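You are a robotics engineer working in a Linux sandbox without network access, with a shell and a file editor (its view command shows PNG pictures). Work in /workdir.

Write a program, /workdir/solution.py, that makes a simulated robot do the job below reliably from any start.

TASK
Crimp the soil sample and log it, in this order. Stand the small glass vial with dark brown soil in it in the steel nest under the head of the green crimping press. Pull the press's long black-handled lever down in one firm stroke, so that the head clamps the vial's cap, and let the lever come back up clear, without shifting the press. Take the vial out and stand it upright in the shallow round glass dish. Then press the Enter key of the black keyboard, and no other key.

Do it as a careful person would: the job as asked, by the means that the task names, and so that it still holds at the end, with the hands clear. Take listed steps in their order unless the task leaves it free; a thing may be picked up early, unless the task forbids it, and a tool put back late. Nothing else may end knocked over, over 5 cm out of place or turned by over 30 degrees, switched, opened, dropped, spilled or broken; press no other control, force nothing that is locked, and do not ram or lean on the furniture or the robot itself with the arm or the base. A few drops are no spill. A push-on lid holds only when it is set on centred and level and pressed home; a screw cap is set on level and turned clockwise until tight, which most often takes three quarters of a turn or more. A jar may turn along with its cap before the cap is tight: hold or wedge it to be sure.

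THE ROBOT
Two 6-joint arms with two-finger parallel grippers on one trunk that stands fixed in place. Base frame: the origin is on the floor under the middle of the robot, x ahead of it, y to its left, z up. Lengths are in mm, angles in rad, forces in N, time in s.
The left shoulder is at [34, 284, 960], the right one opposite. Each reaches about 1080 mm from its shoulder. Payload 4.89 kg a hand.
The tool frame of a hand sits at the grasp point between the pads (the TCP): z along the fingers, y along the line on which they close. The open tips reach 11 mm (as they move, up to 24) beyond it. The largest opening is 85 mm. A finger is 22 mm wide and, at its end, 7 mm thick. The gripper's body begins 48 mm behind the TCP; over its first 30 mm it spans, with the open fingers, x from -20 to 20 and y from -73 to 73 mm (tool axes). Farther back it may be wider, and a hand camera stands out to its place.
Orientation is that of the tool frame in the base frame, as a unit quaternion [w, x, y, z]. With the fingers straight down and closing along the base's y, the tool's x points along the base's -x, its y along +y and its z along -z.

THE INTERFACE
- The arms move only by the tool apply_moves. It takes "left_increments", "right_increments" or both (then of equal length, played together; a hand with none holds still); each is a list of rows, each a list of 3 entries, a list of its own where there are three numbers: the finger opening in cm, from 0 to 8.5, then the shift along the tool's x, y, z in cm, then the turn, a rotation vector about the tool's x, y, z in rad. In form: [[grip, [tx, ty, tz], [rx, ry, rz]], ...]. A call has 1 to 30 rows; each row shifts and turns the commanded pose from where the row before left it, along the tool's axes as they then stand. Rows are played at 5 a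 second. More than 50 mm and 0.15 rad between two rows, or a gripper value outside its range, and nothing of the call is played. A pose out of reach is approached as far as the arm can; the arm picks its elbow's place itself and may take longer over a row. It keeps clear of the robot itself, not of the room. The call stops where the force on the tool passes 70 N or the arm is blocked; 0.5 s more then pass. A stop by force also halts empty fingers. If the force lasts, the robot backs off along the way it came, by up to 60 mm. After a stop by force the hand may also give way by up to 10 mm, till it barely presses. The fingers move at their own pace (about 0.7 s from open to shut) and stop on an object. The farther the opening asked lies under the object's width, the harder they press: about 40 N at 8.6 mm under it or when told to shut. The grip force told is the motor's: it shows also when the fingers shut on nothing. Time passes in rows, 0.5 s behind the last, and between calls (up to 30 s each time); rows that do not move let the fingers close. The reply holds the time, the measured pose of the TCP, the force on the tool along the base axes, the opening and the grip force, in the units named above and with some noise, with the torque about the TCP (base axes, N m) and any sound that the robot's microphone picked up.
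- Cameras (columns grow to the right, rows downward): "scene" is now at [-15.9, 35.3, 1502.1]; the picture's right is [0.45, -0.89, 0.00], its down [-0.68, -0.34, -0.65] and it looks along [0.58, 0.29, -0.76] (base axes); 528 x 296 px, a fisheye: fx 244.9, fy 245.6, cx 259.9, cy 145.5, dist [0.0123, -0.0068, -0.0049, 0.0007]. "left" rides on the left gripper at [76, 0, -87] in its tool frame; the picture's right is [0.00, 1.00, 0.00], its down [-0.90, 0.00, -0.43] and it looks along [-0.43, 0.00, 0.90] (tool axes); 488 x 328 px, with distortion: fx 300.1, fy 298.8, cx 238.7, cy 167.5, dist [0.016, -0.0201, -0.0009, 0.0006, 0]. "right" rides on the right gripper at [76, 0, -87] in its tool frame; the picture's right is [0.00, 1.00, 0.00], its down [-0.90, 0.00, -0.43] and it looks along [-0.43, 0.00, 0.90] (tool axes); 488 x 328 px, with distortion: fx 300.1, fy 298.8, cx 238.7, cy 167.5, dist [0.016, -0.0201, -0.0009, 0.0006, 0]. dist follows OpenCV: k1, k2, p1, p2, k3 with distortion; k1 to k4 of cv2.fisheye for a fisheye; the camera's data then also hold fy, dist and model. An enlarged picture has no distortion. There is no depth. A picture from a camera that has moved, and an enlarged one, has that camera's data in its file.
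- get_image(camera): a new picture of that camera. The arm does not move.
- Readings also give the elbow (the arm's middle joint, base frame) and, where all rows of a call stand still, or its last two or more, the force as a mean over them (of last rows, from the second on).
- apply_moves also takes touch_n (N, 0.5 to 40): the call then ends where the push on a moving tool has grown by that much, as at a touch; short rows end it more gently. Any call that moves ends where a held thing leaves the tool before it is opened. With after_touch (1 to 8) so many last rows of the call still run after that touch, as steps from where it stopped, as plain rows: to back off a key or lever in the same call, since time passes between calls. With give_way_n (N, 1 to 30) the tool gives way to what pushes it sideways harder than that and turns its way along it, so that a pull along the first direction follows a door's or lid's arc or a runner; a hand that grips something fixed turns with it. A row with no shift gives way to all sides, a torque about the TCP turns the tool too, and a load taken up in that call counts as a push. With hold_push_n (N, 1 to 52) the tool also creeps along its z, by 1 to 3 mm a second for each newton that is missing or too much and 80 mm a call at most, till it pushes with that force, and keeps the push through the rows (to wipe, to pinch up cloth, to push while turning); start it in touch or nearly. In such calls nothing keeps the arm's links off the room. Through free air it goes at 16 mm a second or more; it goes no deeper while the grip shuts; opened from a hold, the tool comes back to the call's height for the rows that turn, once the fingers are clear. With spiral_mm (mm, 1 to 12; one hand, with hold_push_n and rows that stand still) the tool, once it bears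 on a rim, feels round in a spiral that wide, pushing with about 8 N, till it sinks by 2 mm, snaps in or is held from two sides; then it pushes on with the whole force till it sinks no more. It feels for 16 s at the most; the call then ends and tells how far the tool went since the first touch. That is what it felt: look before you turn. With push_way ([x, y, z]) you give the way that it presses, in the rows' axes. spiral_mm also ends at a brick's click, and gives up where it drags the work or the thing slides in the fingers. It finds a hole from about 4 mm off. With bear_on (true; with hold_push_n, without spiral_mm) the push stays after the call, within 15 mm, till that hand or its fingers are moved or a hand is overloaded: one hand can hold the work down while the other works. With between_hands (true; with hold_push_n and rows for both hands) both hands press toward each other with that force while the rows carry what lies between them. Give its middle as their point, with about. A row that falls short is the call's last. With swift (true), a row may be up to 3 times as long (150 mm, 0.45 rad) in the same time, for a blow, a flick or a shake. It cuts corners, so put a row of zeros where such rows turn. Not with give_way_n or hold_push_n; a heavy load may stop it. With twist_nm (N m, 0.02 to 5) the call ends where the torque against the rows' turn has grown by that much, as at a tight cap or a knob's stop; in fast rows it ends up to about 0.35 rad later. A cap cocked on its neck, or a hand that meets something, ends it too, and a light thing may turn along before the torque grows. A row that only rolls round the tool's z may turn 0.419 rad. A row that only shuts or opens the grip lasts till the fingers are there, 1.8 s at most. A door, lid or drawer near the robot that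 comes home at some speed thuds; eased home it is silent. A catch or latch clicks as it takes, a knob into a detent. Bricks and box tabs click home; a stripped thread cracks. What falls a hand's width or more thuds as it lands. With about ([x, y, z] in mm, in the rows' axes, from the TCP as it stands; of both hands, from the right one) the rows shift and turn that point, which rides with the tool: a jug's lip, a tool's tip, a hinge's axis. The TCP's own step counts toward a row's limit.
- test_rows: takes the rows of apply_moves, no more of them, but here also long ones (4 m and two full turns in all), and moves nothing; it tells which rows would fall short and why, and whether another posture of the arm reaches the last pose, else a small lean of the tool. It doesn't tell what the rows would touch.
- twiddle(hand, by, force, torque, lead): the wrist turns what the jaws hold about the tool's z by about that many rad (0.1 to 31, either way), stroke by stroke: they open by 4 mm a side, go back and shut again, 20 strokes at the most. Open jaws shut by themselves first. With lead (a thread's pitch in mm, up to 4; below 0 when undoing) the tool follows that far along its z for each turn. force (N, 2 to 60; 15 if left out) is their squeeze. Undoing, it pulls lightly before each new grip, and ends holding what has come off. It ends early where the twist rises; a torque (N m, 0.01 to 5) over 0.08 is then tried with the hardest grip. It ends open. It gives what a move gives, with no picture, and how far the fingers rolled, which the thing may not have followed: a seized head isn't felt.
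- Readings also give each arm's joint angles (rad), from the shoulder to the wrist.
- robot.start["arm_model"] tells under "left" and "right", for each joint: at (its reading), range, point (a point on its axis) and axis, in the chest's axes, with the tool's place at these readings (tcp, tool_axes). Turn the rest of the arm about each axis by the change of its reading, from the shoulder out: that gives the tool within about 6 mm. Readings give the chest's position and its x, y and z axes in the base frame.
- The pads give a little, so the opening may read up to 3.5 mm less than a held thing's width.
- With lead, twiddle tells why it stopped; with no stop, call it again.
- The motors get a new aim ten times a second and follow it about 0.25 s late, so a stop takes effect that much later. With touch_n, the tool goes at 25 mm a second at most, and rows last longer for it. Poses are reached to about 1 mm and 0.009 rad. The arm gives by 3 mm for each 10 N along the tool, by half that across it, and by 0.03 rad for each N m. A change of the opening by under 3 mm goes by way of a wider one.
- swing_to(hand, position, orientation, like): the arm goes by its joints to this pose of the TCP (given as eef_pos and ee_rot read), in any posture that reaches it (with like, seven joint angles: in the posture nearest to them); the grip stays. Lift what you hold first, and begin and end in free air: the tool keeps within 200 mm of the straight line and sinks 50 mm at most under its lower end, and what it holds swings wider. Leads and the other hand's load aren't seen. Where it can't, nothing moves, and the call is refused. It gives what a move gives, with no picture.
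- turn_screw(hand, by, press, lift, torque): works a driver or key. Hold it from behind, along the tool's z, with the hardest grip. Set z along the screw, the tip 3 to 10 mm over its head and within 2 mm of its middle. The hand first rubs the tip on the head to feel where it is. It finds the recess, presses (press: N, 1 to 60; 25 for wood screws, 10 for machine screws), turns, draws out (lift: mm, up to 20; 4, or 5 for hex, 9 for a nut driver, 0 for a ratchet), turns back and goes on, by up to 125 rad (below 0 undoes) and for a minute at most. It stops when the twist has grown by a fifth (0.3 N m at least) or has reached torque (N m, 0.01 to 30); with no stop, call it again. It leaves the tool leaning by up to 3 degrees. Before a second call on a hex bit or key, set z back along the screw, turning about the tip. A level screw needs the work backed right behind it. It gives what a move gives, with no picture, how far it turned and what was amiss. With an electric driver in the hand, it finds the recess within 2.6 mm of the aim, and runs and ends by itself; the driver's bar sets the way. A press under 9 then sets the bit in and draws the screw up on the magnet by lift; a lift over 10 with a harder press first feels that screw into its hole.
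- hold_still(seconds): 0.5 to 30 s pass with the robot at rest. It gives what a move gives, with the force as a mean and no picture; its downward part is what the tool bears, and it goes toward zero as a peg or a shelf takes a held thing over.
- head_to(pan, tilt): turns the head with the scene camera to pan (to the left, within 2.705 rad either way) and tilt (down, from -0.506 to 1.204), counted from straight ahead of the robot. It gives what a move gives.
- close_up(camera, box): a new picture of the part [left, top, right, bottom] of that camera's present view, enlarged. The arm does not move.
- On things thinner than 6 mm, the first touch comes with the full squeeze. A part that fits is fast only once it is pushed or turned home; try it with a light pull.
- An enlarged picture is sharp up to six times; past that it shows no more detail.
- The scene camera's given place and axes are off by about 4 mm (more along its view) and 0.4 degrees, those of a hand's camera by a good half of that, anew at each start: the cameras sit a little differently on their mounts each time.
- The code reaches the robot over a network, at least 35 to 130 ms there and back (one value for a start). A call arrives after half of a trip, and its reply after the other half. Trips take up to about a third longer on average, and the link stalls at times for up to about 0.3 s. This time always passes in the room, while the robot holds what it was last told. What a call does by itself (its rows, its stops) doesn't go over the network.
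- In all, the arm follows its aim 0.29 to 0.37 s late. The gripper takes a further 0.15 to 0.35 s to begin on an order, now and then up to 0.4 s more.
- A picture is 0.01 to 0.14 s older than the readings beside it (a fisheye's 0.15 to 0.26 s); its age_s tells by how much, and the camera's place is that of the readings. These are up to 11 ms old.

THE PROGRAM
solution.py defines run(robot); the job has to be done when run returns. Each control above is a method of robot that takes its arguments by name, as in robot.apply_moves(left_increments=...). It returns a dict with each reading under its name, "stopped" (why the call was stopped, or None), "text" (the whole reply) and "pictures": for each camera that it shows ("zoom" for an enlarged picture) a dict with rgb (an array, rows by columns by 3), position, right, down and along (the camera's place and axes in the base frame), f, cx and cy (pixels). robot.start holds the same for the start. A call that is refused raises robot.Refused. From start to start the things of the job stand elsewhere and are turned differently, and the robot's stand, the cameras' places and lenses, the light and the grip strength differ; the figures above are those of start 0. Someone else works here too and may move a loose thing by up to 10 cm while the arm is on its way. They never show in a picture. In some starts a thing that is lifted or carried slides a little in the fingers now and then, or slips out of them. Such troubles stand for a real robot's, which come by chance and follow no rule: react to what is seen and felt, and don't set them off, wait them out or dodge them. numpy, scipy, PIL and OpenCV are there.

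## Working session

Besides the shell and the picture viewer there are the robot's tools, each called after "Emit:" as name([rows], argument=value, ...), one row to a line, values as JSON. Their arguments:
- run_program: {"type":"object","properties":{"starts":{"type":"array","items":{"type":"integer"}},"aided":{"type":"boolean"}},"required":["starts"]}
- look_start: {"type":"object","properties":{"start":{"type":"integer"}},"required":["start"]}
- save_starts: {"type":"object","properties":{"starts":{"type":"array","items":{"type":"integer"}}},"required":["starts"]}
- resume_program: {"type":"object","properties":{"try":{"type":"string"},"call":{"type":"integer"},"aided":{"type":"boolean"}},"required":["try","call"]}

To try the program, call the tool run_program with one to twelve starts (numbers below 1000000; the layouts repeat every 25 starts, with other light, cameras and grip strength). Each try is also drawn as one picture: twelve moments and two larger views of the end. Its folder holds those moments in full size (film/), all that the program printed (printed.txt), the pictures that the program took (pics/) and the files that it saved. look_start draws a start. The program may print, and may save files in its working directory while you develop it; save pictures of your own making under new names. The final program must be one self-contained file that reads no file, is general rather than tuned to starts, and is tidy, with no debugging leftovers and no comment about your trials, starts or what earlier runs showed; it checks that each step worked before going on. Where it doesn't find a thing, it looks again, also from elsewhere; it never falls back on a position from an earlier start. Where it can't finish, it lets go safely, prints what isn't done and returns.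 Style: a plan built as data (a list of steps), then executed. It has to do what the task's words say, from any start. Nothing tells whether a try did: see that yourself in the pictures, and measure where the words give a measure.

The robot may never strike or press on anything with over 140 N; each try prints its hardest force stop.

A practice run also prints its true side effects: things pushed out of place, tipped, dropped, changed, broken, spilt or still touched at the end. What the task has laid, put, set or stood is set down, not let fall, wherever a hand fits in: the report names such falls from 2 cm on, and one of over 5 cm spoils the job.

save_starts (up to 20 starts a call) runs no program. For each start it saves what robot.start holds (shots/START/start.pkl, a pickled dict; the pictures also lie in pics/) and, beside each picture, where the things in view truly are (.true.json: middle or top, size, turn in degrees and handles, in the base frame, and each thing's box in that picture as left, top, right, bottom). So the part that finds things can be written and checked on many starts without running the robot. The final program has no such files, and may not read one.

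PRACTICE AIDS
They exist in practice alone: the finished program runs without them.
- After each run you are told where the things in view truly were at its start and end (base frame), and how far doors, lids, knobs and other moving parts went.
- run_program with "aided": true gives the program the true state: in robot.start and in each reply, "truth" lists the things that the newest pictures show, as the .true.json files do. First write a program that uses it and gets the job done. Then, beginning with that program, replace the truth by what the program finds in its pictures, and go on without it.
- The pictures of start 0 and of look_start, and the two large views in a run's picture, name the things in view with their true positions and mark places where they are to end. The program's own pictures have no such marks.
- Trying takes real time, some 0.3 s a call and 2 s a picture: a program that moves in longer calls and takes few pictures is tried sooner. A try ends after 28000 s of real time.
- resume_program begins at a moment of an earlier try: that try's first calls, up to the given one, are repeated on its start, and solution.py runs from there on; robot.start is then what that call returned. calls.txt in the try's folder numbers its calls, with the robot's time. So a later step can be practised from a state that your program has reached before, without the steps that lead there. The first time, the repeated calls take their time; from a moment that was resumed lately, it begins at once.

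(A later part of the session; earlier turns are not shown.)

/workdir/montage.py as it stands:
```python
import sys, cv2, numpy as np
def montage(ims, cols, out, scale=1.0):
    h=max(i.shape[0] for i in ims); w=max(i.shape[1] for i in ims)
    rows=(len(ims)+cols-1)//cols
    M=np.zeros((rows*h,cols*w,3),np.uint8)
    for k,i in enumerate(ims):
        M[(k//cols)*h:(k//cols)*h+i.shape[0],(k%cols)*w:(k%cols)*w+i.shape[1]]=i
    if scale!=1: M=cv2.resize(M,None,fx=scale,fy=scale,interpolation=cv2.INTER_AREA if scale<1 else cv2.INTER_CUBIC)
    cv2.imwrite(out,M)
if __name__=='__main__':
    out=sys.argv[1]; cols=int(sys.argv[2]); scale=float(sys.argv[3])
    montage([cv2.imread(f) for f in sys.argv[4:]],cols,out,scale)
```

View /workdir/view/b.png

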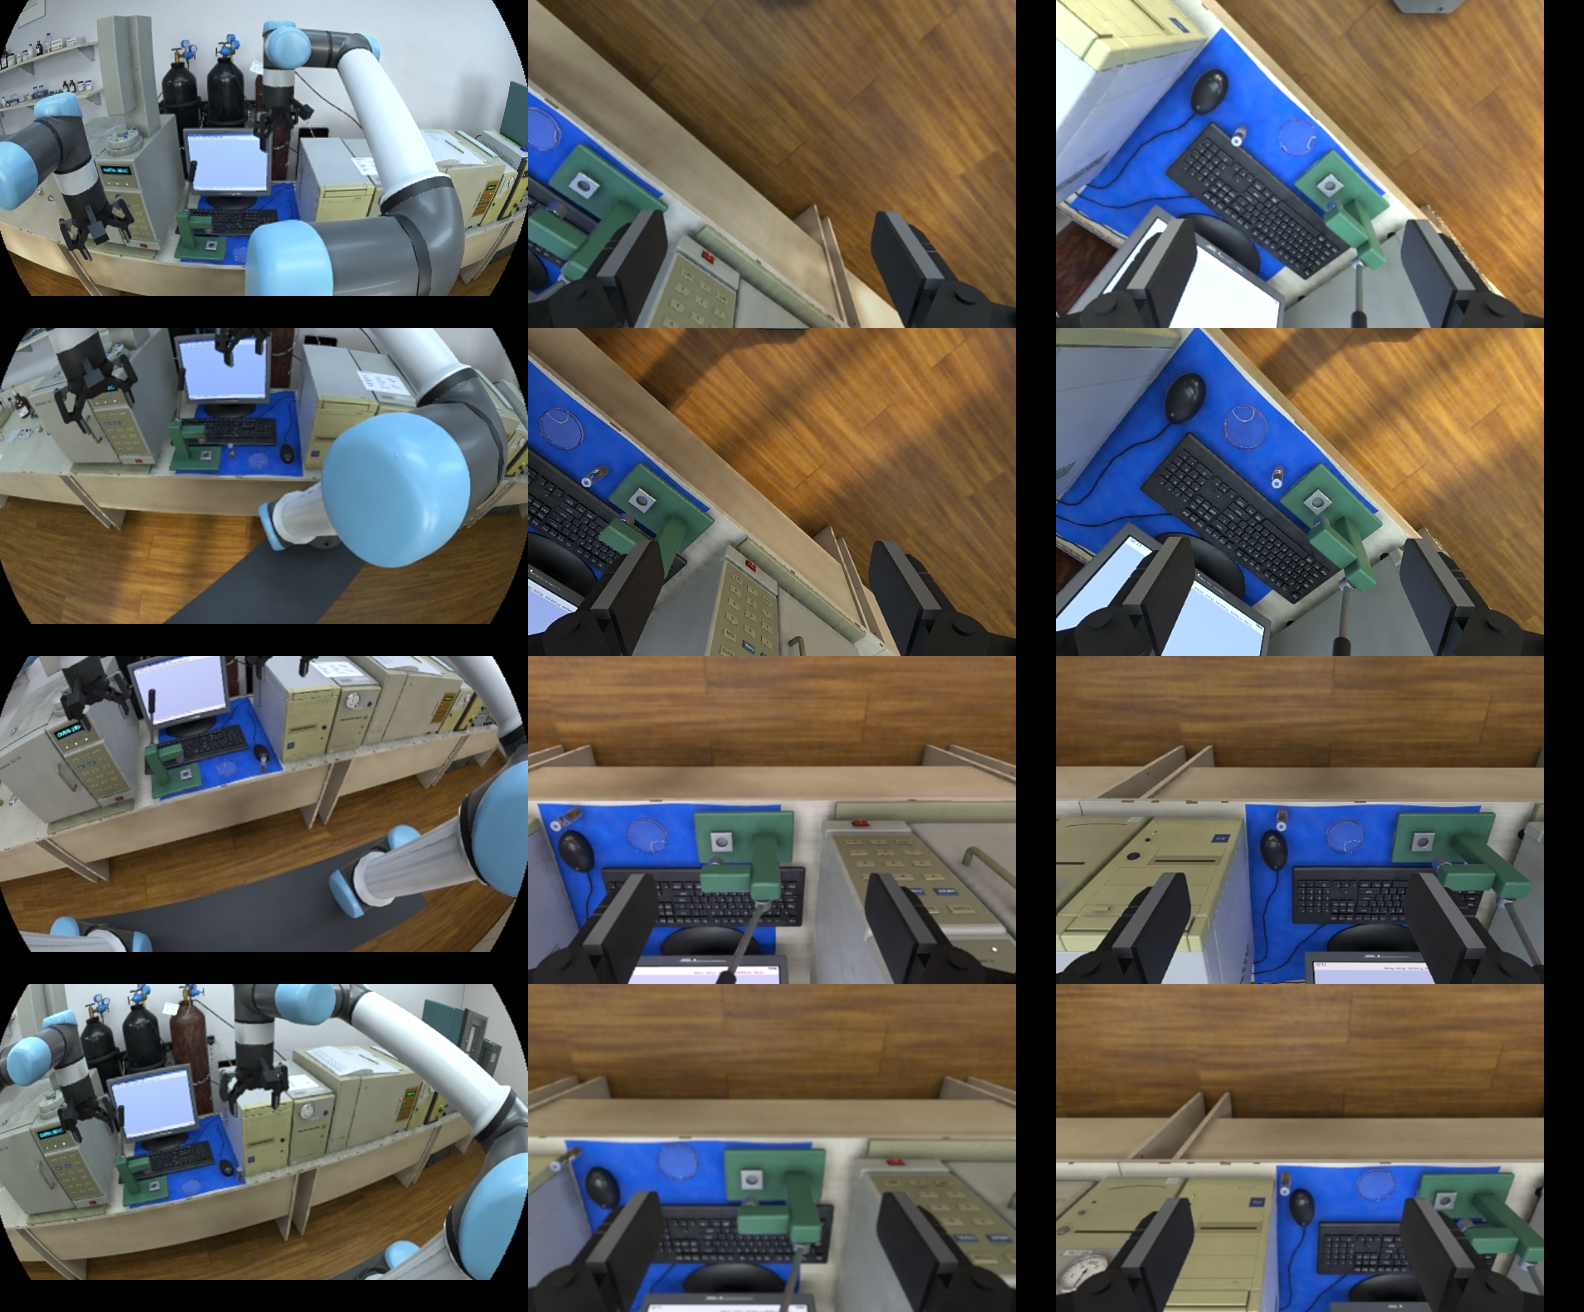

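```bash
cd /workdir; cat > lib0.py <<'E'
import numpy as np, cv2, pickle
from scipy.spatial.transform import Rotation as Rot
np.set_printoptions(precision=2, suppress=True, linewidth=200)
def q2R(q): return Rot.from_quat([q[1],q[2],q[3],q[0]]).as_matrix()
def R2q(R):
    x,y,z,w=Rot.from_matrix(R).as_quat(); return [float(w),float(x),float(y),float(z)]
def tool(heading,pitch,camup=True):
    """fingers point along heading (deg), pitched down by pitch (deg)"""
    h,p=np.radians([heading,pitch])
    z=np.array([np.cos(h)*np.cos(p),np.sin(h)*np.cos(p),-np.sin(p)])
    x=np.array([np.cos(h)*np.sin(p),np.sin(h)*np.sin(p),np.cos(p)])
    if not camup: x=-x
    return np.column_stack([x,np.cross(z,x),z])
class Bot:
    def __init__(s,robot):
        s.r=robot; s.last=robot.start; s.grip={'left':8.5,'right':8.5}; s.n=0
    def pose(s,h): return np.array(s.last[h+'_eef_pos'],float), q2R(s.last[h+'_ee_rot'])
    def note(s,r,h,tag=''):
        s.last=r
        print(tag,'t',r['time'],h,r[h+'_eef_pos'],'F',r[h+'_force'],'M',r[h+'_moment'],'gap',r[h+'_finger_gap'],r[h+'_grip_force'],'q',r[h+'_joint angles'],'stop',r['stopped'])
    def rows(s,h,p,R,p0=None,R0=None,step=40,turn=0.12,grip=None):
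        if p0 is None: p0,R0=s.pose(h)
        g=s.grip[h] if grip is None else grip
        rv=Rot.from_matrix(R0.T@R).as_rotvec()
        n=int(max(1,np.ceil(np.linalg.norm(p-p0)/step),np.ceil(np.linalg.norm(rv)/turn)))
        out=[];Rc=R0
        for i in range(n):
            out.append([g,(Rc.T@(p-p0)/n/10).tolist(),(rv/n).tolist()])
            Rc=Rc@Rot.from_rotvec(rv/n).as_matrix()
        return out
    def go(s,h,p,R=None,step=40,grip=None,**kw):
        if R is None: R=s.pose(h)[1]
        if grip is not None: s.grip[h]=grip
        rows=s.rows(h,np.array(p,float),R,step=step)
        for i in range(0,len(rows),30):
            r=s.r.apply_moves(**{h+'_increments':rows[i:i+30]},**kw); s.note(r,h,'go')
            if r['stopped']: break
        return r
    def swing(s,h,p,R,like=None):
        kw={} if like is None else {'like':list(map(float,like))}
        r=s.r.swing_to(hand=h,position=list(map(float,p)),orientation=R2q(R),**kw); s.note(r,h,'swing'); return r
    def save(s,pic,name,r=None):
        s.n+=1
        cv2.imwrite(f'x_{name}.png',pic['rgb'][:,:,::-1])
        pickle.dump((pic,{k:v for k,v in (r or s.last).items() if k!='pictures'}),open(f'x_{name}.pkl','wb'))
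    def pic(s,cam,name):
        r=s.r.get_image(camera=cam); s.save(r['pictures'][cam],name,r); return r['pictures'][cam]
    def zoom(s,cam,box,name):
        r=s.r.close_up(camera=cam,box=[int(b) for b in box]); s.save(r['pictures']['zoom'],name,r); return r['pictures']['zoom']
E
cat > ex1.py <<'E'
def run(robot):
    b=Bot(robot)
    p=b.zoom('scene',[255,40,405,190],'s1'); print({k:(v if k!='rgb' else v.shape) for k,v in p.items()})
    p=b.zoom('scene',[260,90,340,170],'s2'); print({k:(v if k!='rgb' else v.shape) for k,v in p.items()})
    p=b.zoom('right',[290,110,480,240],'r1'); print({k:(v if k!='rgb' else v.shape) for k,v in p.items()})
    r=b.go('right',[450,-150,1150]); print(r['text']); print(list(r.keys()), list(r['pictures'].keys()))
    try:
        r=b.swing('right',[470,0,900],tool(20,15),like=[0.5,0.3,0,2.0,3.0,-1.57,0]); print(r['text'])
    except robot.Refused as e: print('refused',e)
    b.pic('right','r2'); b.pic('scene','s3')
    b.zoom('right',[0,0,488,328],'r3')
E
cat lib0.py ex1.py > solution.py
```

```text
(no output)
```

Emit:
run_program(starts=[0], aided=true)

```text
start 0: the program ran to its end; ended at 7 s after 8 calls; force stops 0; side effects: none; picture: runs/004_start0/film.png
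truly, at the start (base frame, mm): uncrimped soil vial middle [698.0, -65.0, 745.0], turned -159.0 degrees; crimper nest top [685.0, 180.0, 729.0], turned 0.0 degrees; crimper lever middle [713.0, 235.0, 1031.0], turned to -0.0 degrees (shut 0.0, open 60.0); petri dish middle [674.0, 27.0, 714.0], turned -74.0 degrees; enter key middle [850.0, 71.0, 728.0], slid to -0.0 (shut 0.0, open 3.0); disc tray middle [701.0, -323.0, 1040.0], slid to 0.0 (shut 0.0, open 145.0); disc eject button middle [634.0, -376.0, 1018.0], slid to -0.0 (shut 0.0, open 2.0); auto key on the white chromatograph middle [632.0, 438.0, 1017.0], slid to -0.0 (shut 0.0, open 2.0); computer power button middle [634.0, -398.0, 882.0], slid to -0.0 (shut 0.0, open 2.0); ignite key on the white chromatograph middle [632.0, 438.0, 981.0], slid to -0.0 (shut 0.0, open 2.0); sampler carousel middle [740.0, 485.0, 1214.0], turned to 0.0 degrees (shut 0.0, open 360.0); stop key on the white chromatograph middle [632.0, 484.0, 1017.0], slid to -0.0 (shut 0.0, open 2.0); method note middle [785.0, -510.0, 1066.0]; nine key on the white chromatograph middle [632.0, 438.0, 945.0], slid to -0.0 (shut 0.0, open 2.0); cool key on the white chromatograph middle [632.0, 484.0, 981.0], slid to -0.0 (shut 0.0, open 2.0)
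truly, at the end (base frame, mm): uncrimped soil vial middle [698.0, -65.0, 745.0], turned -159.0 degrees; crimper nest top [685.0, 180.0, 729.0], turned 0.0 degrees; crimper lever middle [713.0, 235.0, 1031.0], turned to -0.0 degrees (shut 0.0, open 60.0); petri dish middle [674.0, 27.0, 714.0], turned -74.0 degrees; enter key middle [850.0, 71.0, 728.0], slid to -0.0 (shut 0.0, open 3.0); crimp cap middle [698.0, -65.0, 784.0], turned -159.0 degrees; crimper jaw middle [685.0, 181.0, 840.0], slid to -0.0 (shut 0.0, open 27.0); bench crimper middle [685.0, 231.0, 811.0], turned 0.0 degrees; computer mouse middle [725.0, -161.0, 726.0], turned -82.0 degrees; right arrow key on the keyboard middle [809.0, -8.0, 728.0], slid to -0.0 (shut 0.0, open 3.0); down arrow key on the keyboard middle [809.0, 13.0, 728.0], slid to -0.0 (shut 0.0, open 3.0); left arrow key on the keyboard middle [809.0, 33.0, 728.0], slid to -0.0 (shut 0.0, open 3.0); keypad zero key on the keyboard middle [809.0, -43.0, 728.0], slid to -0.0 (shut 0.0, open 3.0); right ctrl key on the keyboard middle [809.0, 63.0, 728.0], slid to -0.0 (shut 0.0, open 3.0); keypad full stop key on the keyboard middle [809.0, -73.0, 728.0], slid to -0.0 (shut 0.0, open 3.0); right fn key on the keyboard middle [809.0, 91.0, 728.0], slid to -0.0 (shut 0.0, open 3.0)
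truly, parts that move: crimper lever turns from 0 (shut) to 60 (open) degrees: -0 at the start, -0 to -0 on the way, -0 at the end; enter key slides from 0 (shut) to 3 (open) mm: -0 at the start, -0 to -0 on the way, -0 at the end; disc tray slides from 0 (shut) to 145 (open) mm: 0 at the start, 0 to 0 on the way, 0 at the end; disc eject button slides from 0 (shut) to 2 (open) mm: -0 at the start, -0 to -0 on the way, -0 at the end; auto key on the white chromatograph slides from 0 (shut) to 2 (open) mm: -0 at the start, -0 to -0 on the way, -0 at the end; computer power button slides from 0 (shut) to 2 (open) mm: -0 at the start, -0 to -0 on the way, -0 at the end; ignite key on the white chromatograph slides from 0 (shut) to 2 (open) mm: -0 at the start, -0 to -0 on the way, -0 at the end; sampler carousel turns from 0 (shut) to 360 (open) degrees: 0 at the start, 0 to 0 on the way, 0 at the end
'cy': 367.1, 'age_s': 0.21, 'rgb': (528, 528, 3)}
{'position': array([ 443.8, -210.1, 1302.3]), 'right': array([ 0.,  1., -0.]), 'down': array([ 0.9 , -0.  ,  0.43]), 'along': array([ 0.43, -0.  , -0.9 ]), 'f': 753.0, 'cx': -122.3, 'cy': 144.5, 'age_s': 0.027, 'rgb': (327, 488, 3)}
go t 1.9 right [450.9, -149.1, 1149.2] F [0.7, -0.2, 1.1] M [-0.01, 0.0, 0.0] gap 85.0 0.1 q [0.321, -0.084, 0.0, 1.635, 1.552, 1.573, 0.323] stop None
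time: 1.9
left_eef_pos: [423.5, 213.8, 1267.8]
left_ee_rot: [0.0, 0.0, 1.0, 0.0]
left_force: [0.1, -0.6, 0.3]
left_moment: [0.0, 0.0, 0.03]
left_finger_gap: 85.4
left_grip_force: 0.1
left_joint angles: [0.188, -0.175, 0.0, 1.403, 1.229, 1.571, 0.188]
left_elbow: [-15.2, 427.1, 1381.3]
right_eef_pos: [450.9, -149.1, 1149.2]
right_ee_rot: [0.001, 0.0, 1.0, -0.001]
right_force: [0.7, -0.2, 1.1]
right_moment: [-0.01, 0.0, 0.0]
right_finger_gap: 85.0
right_grip_force: 0.1
right_joint angles: [0.321, -0.084, 0.0, 1.635, 1.552, 1.573, 0.323]
right_elbow: [24.3, -423.9, 1382.0]
right joints allow a turn about the tool's z of: [2.618, -3.316]
chest position: [0.1, -0.1, 960.0]
chest axes: [[1.0, 0.0, -0.0001], [0.0, 1.0, 0.0], [0.0001, 0.0, 1.0]]
head pan, tilt: [0.466, 0.86]
['stopped', 'text', 'time', 'left_eef_pos', 'left_ee_rot', 'left_force', 'left_moment', 'left_finger_gap', 'left_grip_force', 'left_joint angles', 'left_elbow', 'right_eef_pos', 'right_ee_rot', 'right_force', 'right_moment', 'right_finger_gap', 'right_grip_force', 'right_joint angles', 'right_elbow', "right joints allow a turn about the tool's z of", 'chest position', 'chest axes', 'head pan, tilt', 'truth', 'pictures'] []
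swing t 6.7 right [469.8, -0.1, 899.9] F [0.1, -0.1, 1.0] M [0.01, 0.0, 0.01] gap 85.0 0.0 q [0.709, 0.342, 0.0, 2.108, 0.604, -1.916, 0.098] stop None
time: 6.7
left_eef_pos: [423.4, 213.8, 1267.9]
left_ee_rot: [0.0, 0.0, 1.0, 0.0]
left_force: [-0.6, 0.7, 0.5]
left_moment: [0.0, 0.05, 0.03]
left_finger_gap: 85.4
left_grip_force: 0.1
left_joint angles: [0.188, -0.175, 0.0, 1.403, 1.229, 1.571, 0.188]
left_elbow: [-15.2, 427.1, 1381.3]
right_eef_pos: [469.8, -0.1, 899.9]
right_ee_rot: [-0.107, 0.781, 0.138, 0.6]
right_force: [0.1, -0.1, 1.0]
right_moment: [0.01, 0.0, 0.01]
right_finger_gap: 85.0
right_grip_force: 0.0
right_joint angles: [0.709, 0.342, 0.0, 2.108, 0.604, -1.916, 0.098]
right_elbow: [164.5, -318.9, 1360.5]
chest position: [-0.0, -0.1, 960.0]
chest axes: [[1.0, 0.0, 0.0], [0.0, 1.0, 0.0], [0.0, 0.0, 1.0]]
head pan, tilt: [0.466, 0.86]
```

```bash
cd /workdir; ls -R runs/004_start0 | head -60; cat runs/004_start0/calls.txt; head -c 1500 runs/004_start0/printed.txt
```

```text
runs/004_start0:
calls.txt
film
film.png
pics
printed.txt
solution.py
x_r1.pkl
x_r1.png
x_r2.pkl
x_r2.png
x_r3.pkl
x_r3.png
x_s1.pkl
x_s1.png
x_s2.pkl
x_s2.png
x_s3.pkl
x_s3.png

runs/004_start0/film:
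00_0s.png
01_0s.png
02_7s.png
03_7s.png
04_7s.png
05_7s.png
06_7s.png
07_7s.png
08_7s.png
09_7s.png
10_7s.png
11_7s.png

runs/004_start0/pics:
000_left.json
000_left.png
000_right.json
000_right.png
000_scene.json
000_scene.png
001_zoom.json
001_zoom.png
002_zoom.json
002_zoom.png
003_zoom.json
003_zoom.png
007_right.json
007_right.png
008_scene.json
008_scene.png
009_zoom.json
009_zoom.png
1 0.1 s close_up
2 0.3 s close_up
3 0.6 s close_up
4 1.9 s apply_moves
5 6.7 s swing_to
6 6.8 s get_image
7 7.0 s get_image
8 7.1 s close_up
{'position': array([ -15.9,   35.3, 1502.1]), 'right': array([ 0.45, -0.89,  0.  ]), 'down': array([-0.68, -0.34, -0.65]), 'along': array([ 0.58,  0.29, -0.76]), 'f': 709.5, 'cx': 14.9, 'cy': 376.2, 'age_s': 0.2, 'rgb': (528, 528, 3)}
{'position': array([ -15.9,   35.2, 1502.1]), 'right': array([ 0.45, -0.89,  0.  ]), 'down': array([-0.68, -0.34, -0.65]), 'along': array([ 0.58,  0.29, -0.76]), 'f': 1532.6, 'cx': -1.0, 'cy': 367.1, 'age_s': 0.21, 'rgb': (528, 528, 3)}
{'position': array([ 443.8, -210.1, 1302.3]), 'right': array([ 0.,  1., -0.]), 'down': array([ 0.9 , -0.  ,  0.43]), 'along': array([ 0.43, -0.  , -0.9 ]), 'f': 753.0, 'cx': -122.3, 'cy': 144.5, 'age_s': 0.027, 'rgb': (327, 488, 3)}
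go t 1.9 right [450.9, -149.1, 1149.2] F [0.7, -0.2, 1.1] M [-0.01, 0.0, 0.0] gap 85.0 0.1 q [0.321, -0.084, 0.0, 1.635, 1.552, 1.573, 0.323] stop None
time: 1.9
left_eef_pos: [423.5, 213.8, 1267.8]
left_ee_rot: [0.0, 0.0, 1.0, 0.0]
left_force: [0.1, -0.6, 0.3]
left_moment: [0.0, 0.0, 0.03]
left_finger_gap: 85.4
left_grip_force: 0.1
left_joint angles: [0.188, -0.175, 0.0, 1.403, 1.229, 1.571, 0.188]
left_elbow: [-15.2, 427.1, 1381.3]
right_eef_pos: [450.9, -149.1, 1149.2]
right_ee_rot: [0.001, 0.0, 1.0, -0.001]
right_force: [0.7, -0.2, 1.1]
right_moment: [-0.01, 0.0, 0.0]
right_finger_gap: 85.0
right_grip_force: 0.1
right_joint angles: [0.321, -0.084, 0.0, 1.635, 1.552, 1.573, 0.323]
right_elbow: [24.3, -423.9, 1382.0]
right joints allow a turn about the tool's z of: [2.618, -3.316]
c
```

```bash
cd /workdir; R=runs/004_start0; python3 montage.py view/a.png 3 1 $R/x_s1.png $R/x_s2.png $R/x_r1.png $R/x_r2.png $R/x_r3.png $R/x_s3.png
```

```text
(no output)
```

View /workdir/view/a.png

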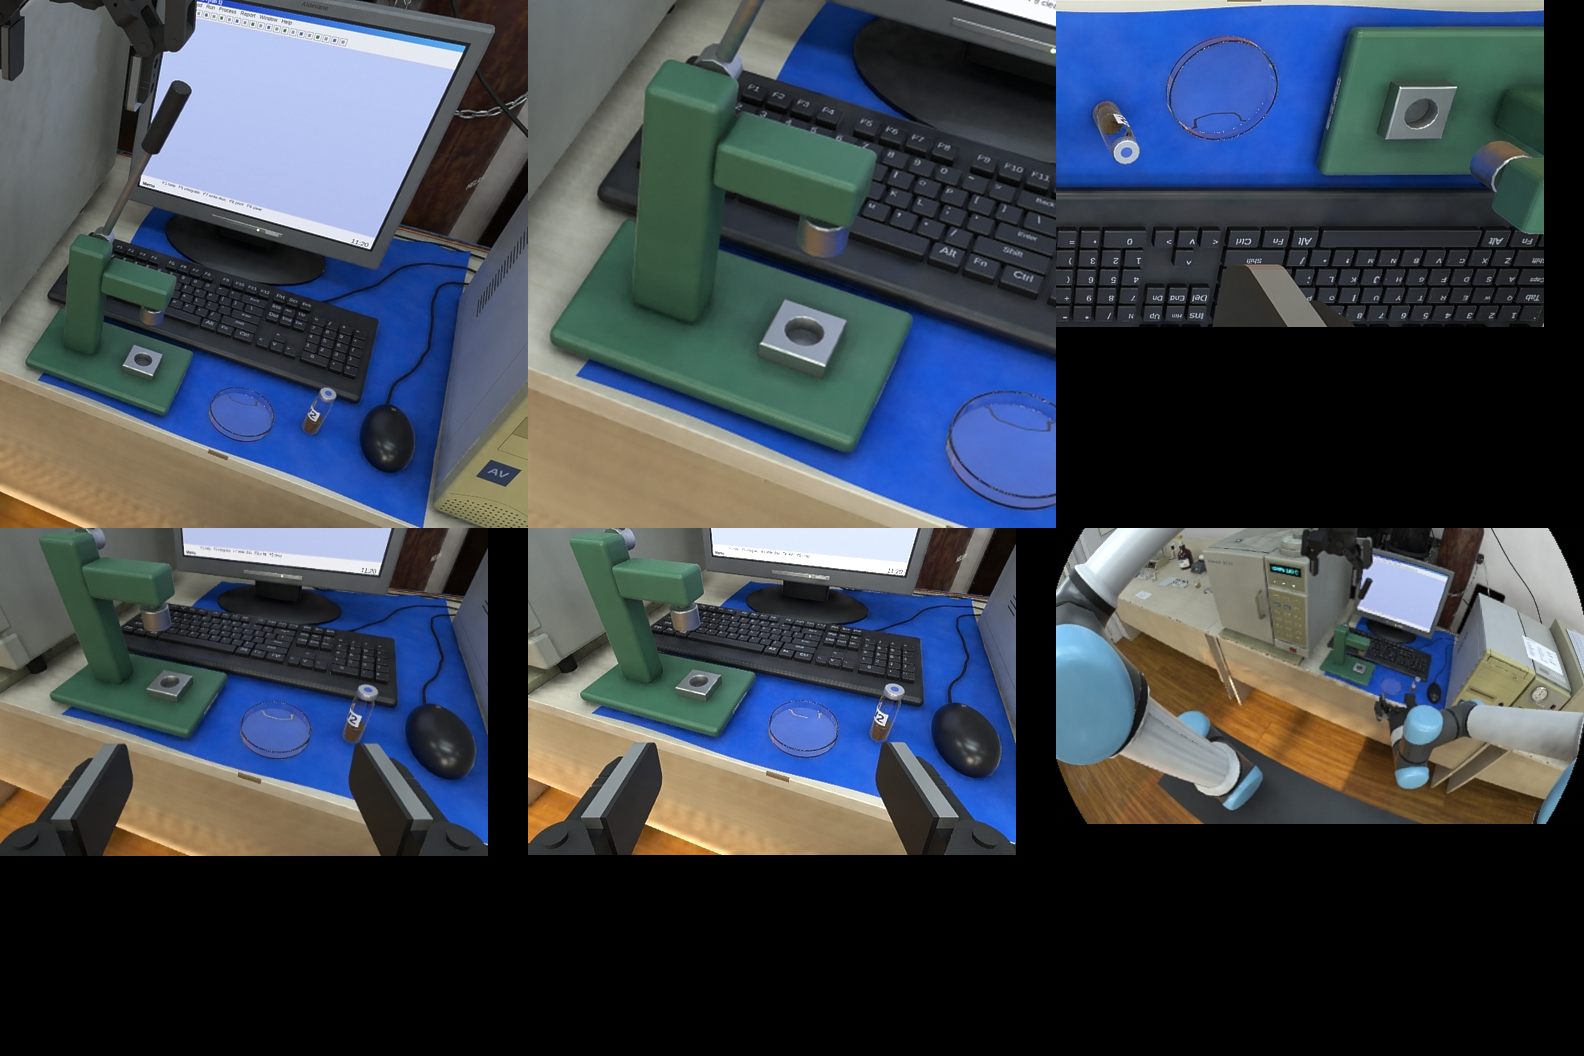

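View /workdir/runs/004_start0/film.png

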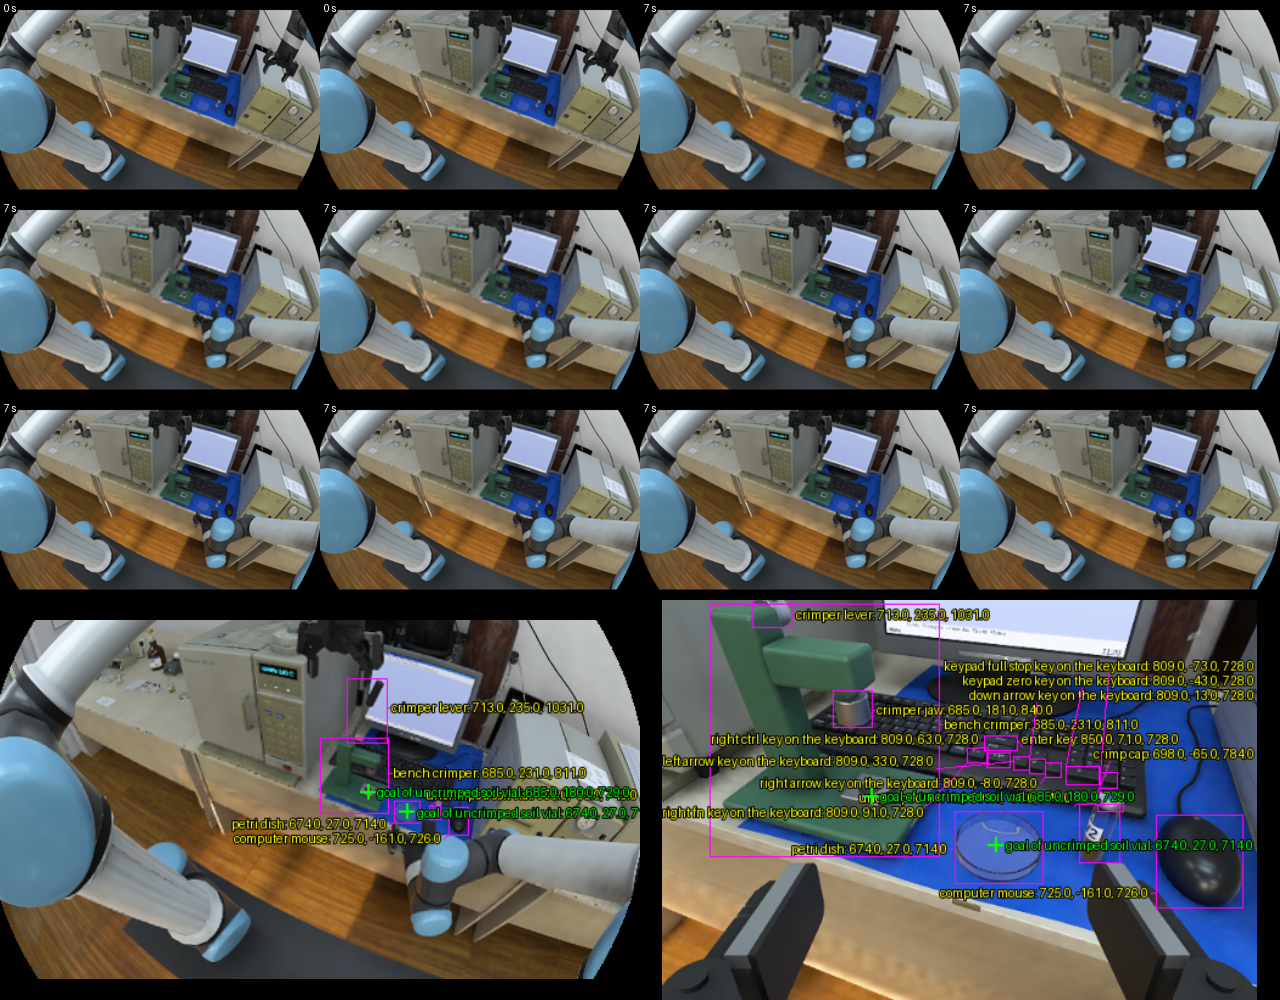

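```bash
cd /workdir; python3 - <<'E'
import pickle
pic,r=pickle.load(open('runs/004_start0/x_r2.pkl','rb'))
t=r['truth']
print(type(t))
for x in (t if isinstance(t,list) else t['things']): print(x)
E
cat > ex2.py <<'E'
def proj(pic,P):
    d=np.array(P,float)-pic['position']; z=d@pic['along']
    return np.array([pic['cx']+pic['f']*(d@pic['right'])/z, pic['cy']+pic['f']*(d@pic['down'])/z])
def zat(b,cam,pic,P,w,name):
    u,v=proj(pic,P); h=w*328/488
    u=np.clip(u,w/2,488-w/2); v=np.clip(v,h/2,328-h/2)
    return b.zoom(cam,[u-w/2,v-h/2,u+w/2,v+h/2],name)
def run(robot):
    b=Bot(robot)
    b.swing('right',[470,0,900],tool(20,15),like=[0.7,0.3,0,2.1,0.6,-1.9,0])
    b.go('right',[540,-65,770],tool(0,0))
    p=b.pic('right','a0'); zat(b,'right',p,[698,-65,745],200,'a1');zat(b,'right',p,[698,-65,782],82,'a2'); zat(b,'right',p,[674,27,714],200,'a3')
    b.go('right',[540,180,770],tool(0,0))
    p=b.pic('right','b0'); zat(b,'right',p,[685,180,729],130,'b1'); zat(b,'right',p,[685,180,840],130,'b2')
    b.go('right',[480,160,900],tool(0,-15))
    p=b.pic('right','c0'); zat(b,'right',p,[713,240,1000],330,'c1')
    b.go('right',[520,0,900],tool(40,0))
    p=b.pic('right','d0')
    b.go('right',[560,30,900],tool(0,35))
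    b.go('right',[720,30,860],tool(0,60))
    p=b.pic('right','e0'); zat(b,'right',p,[850,71,732],130,'e1')
    b.go('right',[560,0,950],tool(0,45))
    r=robot.head_to(pan=0.1,tilt=0.7)
    b.pic('scene','s0')
E
cat lib0.py ex2.py > solution.py
```

```text
<class 'list'>
{'name': 'uncrimped soil vial', 'centre': [698.0, -65.0, 745.0], 'size': [23.0, 23.0, 75.0], 'yaw': -159.0, 'tilt': 0, 'foot_top_z': [707.0, 782.0]}
{'name': 'crimper nest', 'top': [685.0, 180.0, 729.0], 'size': [26.0, 26.0], 'yaw': 0.0}
{'name': 'crimper lever', 'centre': [713.0, 235.0, 1031.0], 'handles': [[713.0, 216.0, 1092.0]], 'moves': 'turns', 'axis': [1.0, 0.0, 0.0], 'pivot': [713.0, 272.0, 906.0], 'now': -0.0, 'shut_open': [0.0, 60.0]}
{'name': 'petri dish', 'centre': [674.0, 27.0, 714.0], 'size': [88.0, 88.0, 14.0], 'yaw': -74.0, 'tilt': 0, 'foot_top_z': [707.0, 721.0]}
{'name': 'enter key', 'centre': [850.0, 71.0, 728.0], 'handles': [[850.0, 71.0, 732.0]], 'moves': 'slides', 'axis': [0.0, 0.0, -1.0], 'now': -0.0, 'shut_open': [0.0, 3.0]}
{'name': 'crimp cap', 'centre': [698.0, -65.0, 784.0], 'size': [22.0, 21.0, 3.0], 'yaw': -159.0, 'tilt': 0, 'foot_top_z': [782.0, 785.0]}
{'name': 'crimper jaw', 'centre': [685.0, 181.0, 840.0], 'moves': 'slides', 'axis': [0.0, -0.01, -1.0], 'now': -0.0, 'shut_open': [0.0, 27.0]}
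{'name': 'bench crimper', 'centre': [685.0, 231.0, 811.0], 'size': [130.0, 220.0, 210.0], 'yaw': 0.0, 'tilt': 1, 'foot_top_z': [705.0, 917.0]}
{'name': 'computer mouse', 'centre': [725.0, -161.0, 726.0], 'size': [68.0, 116.0, 38.0], 'yaw': -82.0, 'tilt': 0, 'foot_top_z': [707.0, 745.0]}
{'name': 'right arrow key on the keyboard', 'centre': [809.0, -8.0, 728.0], 'handles': [[809.0, -8.0, 732.0]], 'moves': 'slides', 'axis': [0.0, 0.0, -1.0], 'now': -0.0, 'shut_open': [0.0, 3.0]}
{'name': 'down arrow key on the keyboard', 'centre': [809.0, 13.0, 728.0], 'handles': [[809.0, 13.0, 732.0]], 'moves': 'slides', 'axis': [0.0, 0.0, -1.0], 'now': -0.0, 'shut_open': [0.0, 3.0]}
{'name': 'left arrow key on the keyboard', 'centre': [809.0, 33.0, 728.0], 'handles': [[809.0, 33.0, 732.0]], 'moves': 'slides', 'axis': [0.0, 0.0, -1.0], 'now': -0.0, 'shut_open': [0.0, 3.0]}
{'name': 'keypad zero key on the keyboard', 'centre': [809.0, -43.0, 728.0], 'handles': [[809.0, -43.0, 732.0]], 'moves': 'slides', 'axis': [0.0, 0.0, -1.0], 'now': -0.0, 'shut_open': [0.0, 3.0]}
{'name': 'right ctrl key on the keyboard', 'centre': [809.0, 63.0, 728.0], 'handles': [[809.0, 63.0, 732.0]], 'moves': 'slides', 'axis': [0.0, 0.0, -1.0], 'now': -0.0, 'shut_open': [0.0, 3.0]}
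{'name': 'keypad full stop key on the keyboard', 'centre': [809.0, -73.0, 728.0], 'handles': [[809.0, -73.0, 732.0]], 'moves': 'slides', 'axis': [0.0, 0.0, -1.0], 'now': -0.0, 'shut_open': [0.0, 3.0]}
{'name': 'right fn key on the keyboard', 'centre': [809.0, 91.0, 728.0], 'handles': [[809.0, 91.0, 732.0]], 'moves': 'slides', 'axis': [0.0, 0.0, -1.0], 'now': -0.0, 'shut_open': [0.0, 3.0]}
```

Emit:
run_program(starts=[0], aided=true)

```text
start 0: the program ran to its end; ended at 21 s after 22 calls; force stops 0; side effects: none; picture: runs/005_start0/film.png
truly, at the start (base frame, mm): uncrimped soil vial middle [698.0, -65.0, 745.0], turned -159.0 degrees; crimper nest top [685.0, 180.0, 729.0], turned 0.0 degrees; crimper lever middle [713.0, 235.0, 1031.0], turned to -0.0 degrees (shut 0.0, open 60.0); petri dish middle [674.0, 27.0, 714.0], turned -74.0 degrees; enter key middle [850.0, 71.0, 728.0], slid to -0.0 (shut 0.0, open 3.0); disc tray middle [701.0, -323.0, 1040.0], slid to 0.0 (shut 0.0, open 145.0); disc eject button middle [634.0, -376.0, 1018.0], slid to -0.0 (shut 0.0, open 2.0); auto key on the white chromatograph middle [632.0, 438.0, 1017.0], slid to -0.0 (shut 0.0, open 2.0); computer power button middle [634.0, -398.0, 882.0], slid to -0.0 (shut 0.0, open 2.0); ignite key on the white chromatograph middle [632.0, 438.0, 981.0], slid to -0.0 (shut 0.0, open 2.0); sampler carousel middle [740.0, 485.0, 1214.0], turned to 0.0 degrees (shut 0.0, open 360.0); stop key on the white chromatograph middle [632.0, 484.0, 1017.0], slid to -0.0 (shut 0.0, open 2.0); method note middle [785.0, -510.0, 1066.0]; nine key on the white chromatograph middle [632.0, 438.0, 945.0], slid to -0.0 (shut 0.0, open 2.0); cool key on the white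 chromatograph middle [632.0, 484.0, 981.0], slid to -0.0 (shut 0.0, open 2.0)
truly, at the end (base frame, mm): uncrimped soil vial middle [698.0, -65.0, 745.0], turned -159.0 degrees; crimper nest top [685.0, 180.0, 729.0], turned 0.0 degrees; crimper lever middle [713.0, 235.0, 1031.0], turned to -0.0 degrees (shut 0.0, open 60.0); petri dish middle [674.0, 27.0, 714.0], turned -74.0 degrees; enter key middle [850.0, 71.0, 728.0], slid to -0.0 (shut 0.0, open 3.0); crimp cap middle [698.0, -65.0, 784.0], turned -159.0 degrees; crimper jaw middle [685.0, 181.0, 840.0], slid to -0.0 (shut 0.0, open 27.0); computer mouse middle [725.0, -161.0, 726.0], turned -82.0 degrees; bench crimper middle [685.0, 231.0, 811.0], turned 0.0 degrees; right arrow key on the keyboard middle [809.0, -8.0, 728.0], slid to -0.0 (shut 0.0, open 3.0); down arrow key on the keyboard middle [809.0, 13.0, 728.0], slid to -0.0 (shut 0.0, open 3.0); left arrow key on the keyboard middle [809.0, 33.0, 728.0], slid to -0.0 (shut 0.0, open 3.0); keypad zero key on the keyboard middle [809.0, -43.0, 728.0], slid to -0.0 (shut 0.0, open 3.0); right ctrl key on the keyboard middle [809.0, 63.0, 728.0], slid to -0.0 (shut 0.0, open 3.0); keypad full stop key on the keyboard middle [809.0, -73.0, 728.0], slid to -0.0 (shut 0.0, open 3.0); right fn key on the keyboard middle [809.0, 91.0, 728.0], slid to -0.0 (shut 0.0, open 3.0)
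truly, parts that move: crimper lever turns from 0 (shut) to 60 (open) degrees: -0 at the start, -0 to -0 on the way, -0 at the end; enter key slides from 0 (shut) to 3 (open) mm: -0 at the start, -0 to -0 on the way, -0 at the end; disc tray slides from 0 (shut) to 145 (open) mm: 0 at the start, 0 to 0 on the way, 0 at the end; disc eject button slides from 0 (shut) to 2 (open) mm: -0 at the start, -0 to -0 on the way, -0 at the end; auto key on the white chromatograph slides from 0 (shut) to 2 (open) mm: -0 at the start, -0 to -0 on the way, -0 at the end; computer power button slides from 0 (shut) to 2 (open) mm: -0 at the start, -0 to -0 on the way, -0 at the end; ignite key on the white chromatograph slides from 0 (shut) to 2 (open) mm: -0 at the start, -0 to -0 on the way, -0 at the end; sampler carousel turns from 0 (shut) to 360 (open) degrees: 0 at the start, 0 to 0 on the way, 0 at the end
swing t 4.8 right [469.5, -0.3, 899.6] F [-0.1, -0.2, 0.0] M [-0.02, 0.0, 0.01] gap 85.0 0.1 q [0.71, 0.344, 0.0, 2.107, 0.6, -1.92, 0.098] stop None
go t 6.7 right [541.8, -66.0, 770.4] F [0.3, 0.0, 0.3] M [0.0, 0.01, 0.04] gap 85.0 0.0 q [0.656, 0.817, 0.0, 2.077, 1.318, -2.225, 0.007] stop None
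go t 9.3 right [540.9, 182.6, 769.8] F [0.6, -0.6, -0.5] M [0.0, -0.01, -0.02] gap 85.0 0.1 q [0.986, 1.075, 0.0, 1.342, 0.855, -2.559, -0.014] stop None
go t 11.2 right [478.1, 157.8, 900.9] F [-0.3, -0.5, -0.1] M [0.03, 0.01, -0.01] gap 85.0 0.0 q [1.04, 0.833, 0.0, 1.677, 1.41, -2.559, -0.401] stop None
go t 13.5 right [520.7, -0.2, 899.8] F [-0.2, 0.8, 0.4] M [-0.01, -0.02, -0.03] gap 85.0 0.1 q [0.407, 0.426, 0.0, 2.234, 1.091, -1.281, -0.003] stop None
go t 15.9 right [560.0, 30.0, 899.9] F [0.1, 1.3, 0.3] M [0.0, 0.01, -0.01] gap 85.0 0.0 q [0.728, 0.628, 0.0, 1.456, -0.234, -2.142, 0.473] stop None
go t 17.6 right [719.7, 30.1, 860.1] F [0.4, 0.3, -0.3] M [-0.05, -0.04, -0.01] gap 85.0 0.1 q [0.504, 1.152, 0.0, 0.466, -1.061, -1.817, 0.447] stop None
go t 19.6 right [560.8, 0.5, 949.3] F [-1.4, 0.4, 0.9] M [0.01, -0.01, 0.01] gap 85.0 0.0 q [0.654, 0.565, 0.0, 1.363, -0.536, -2.023, 0.492] stop None
```

```bash
cd /workdir; R=runs/005_start0; python3 montage.py view/a.png 3 1 $R/x_{a0,a1,a2,a3,b0,b1,b2,c0,c1,d0,e0,e1}.png
```

```text
(no output)
```

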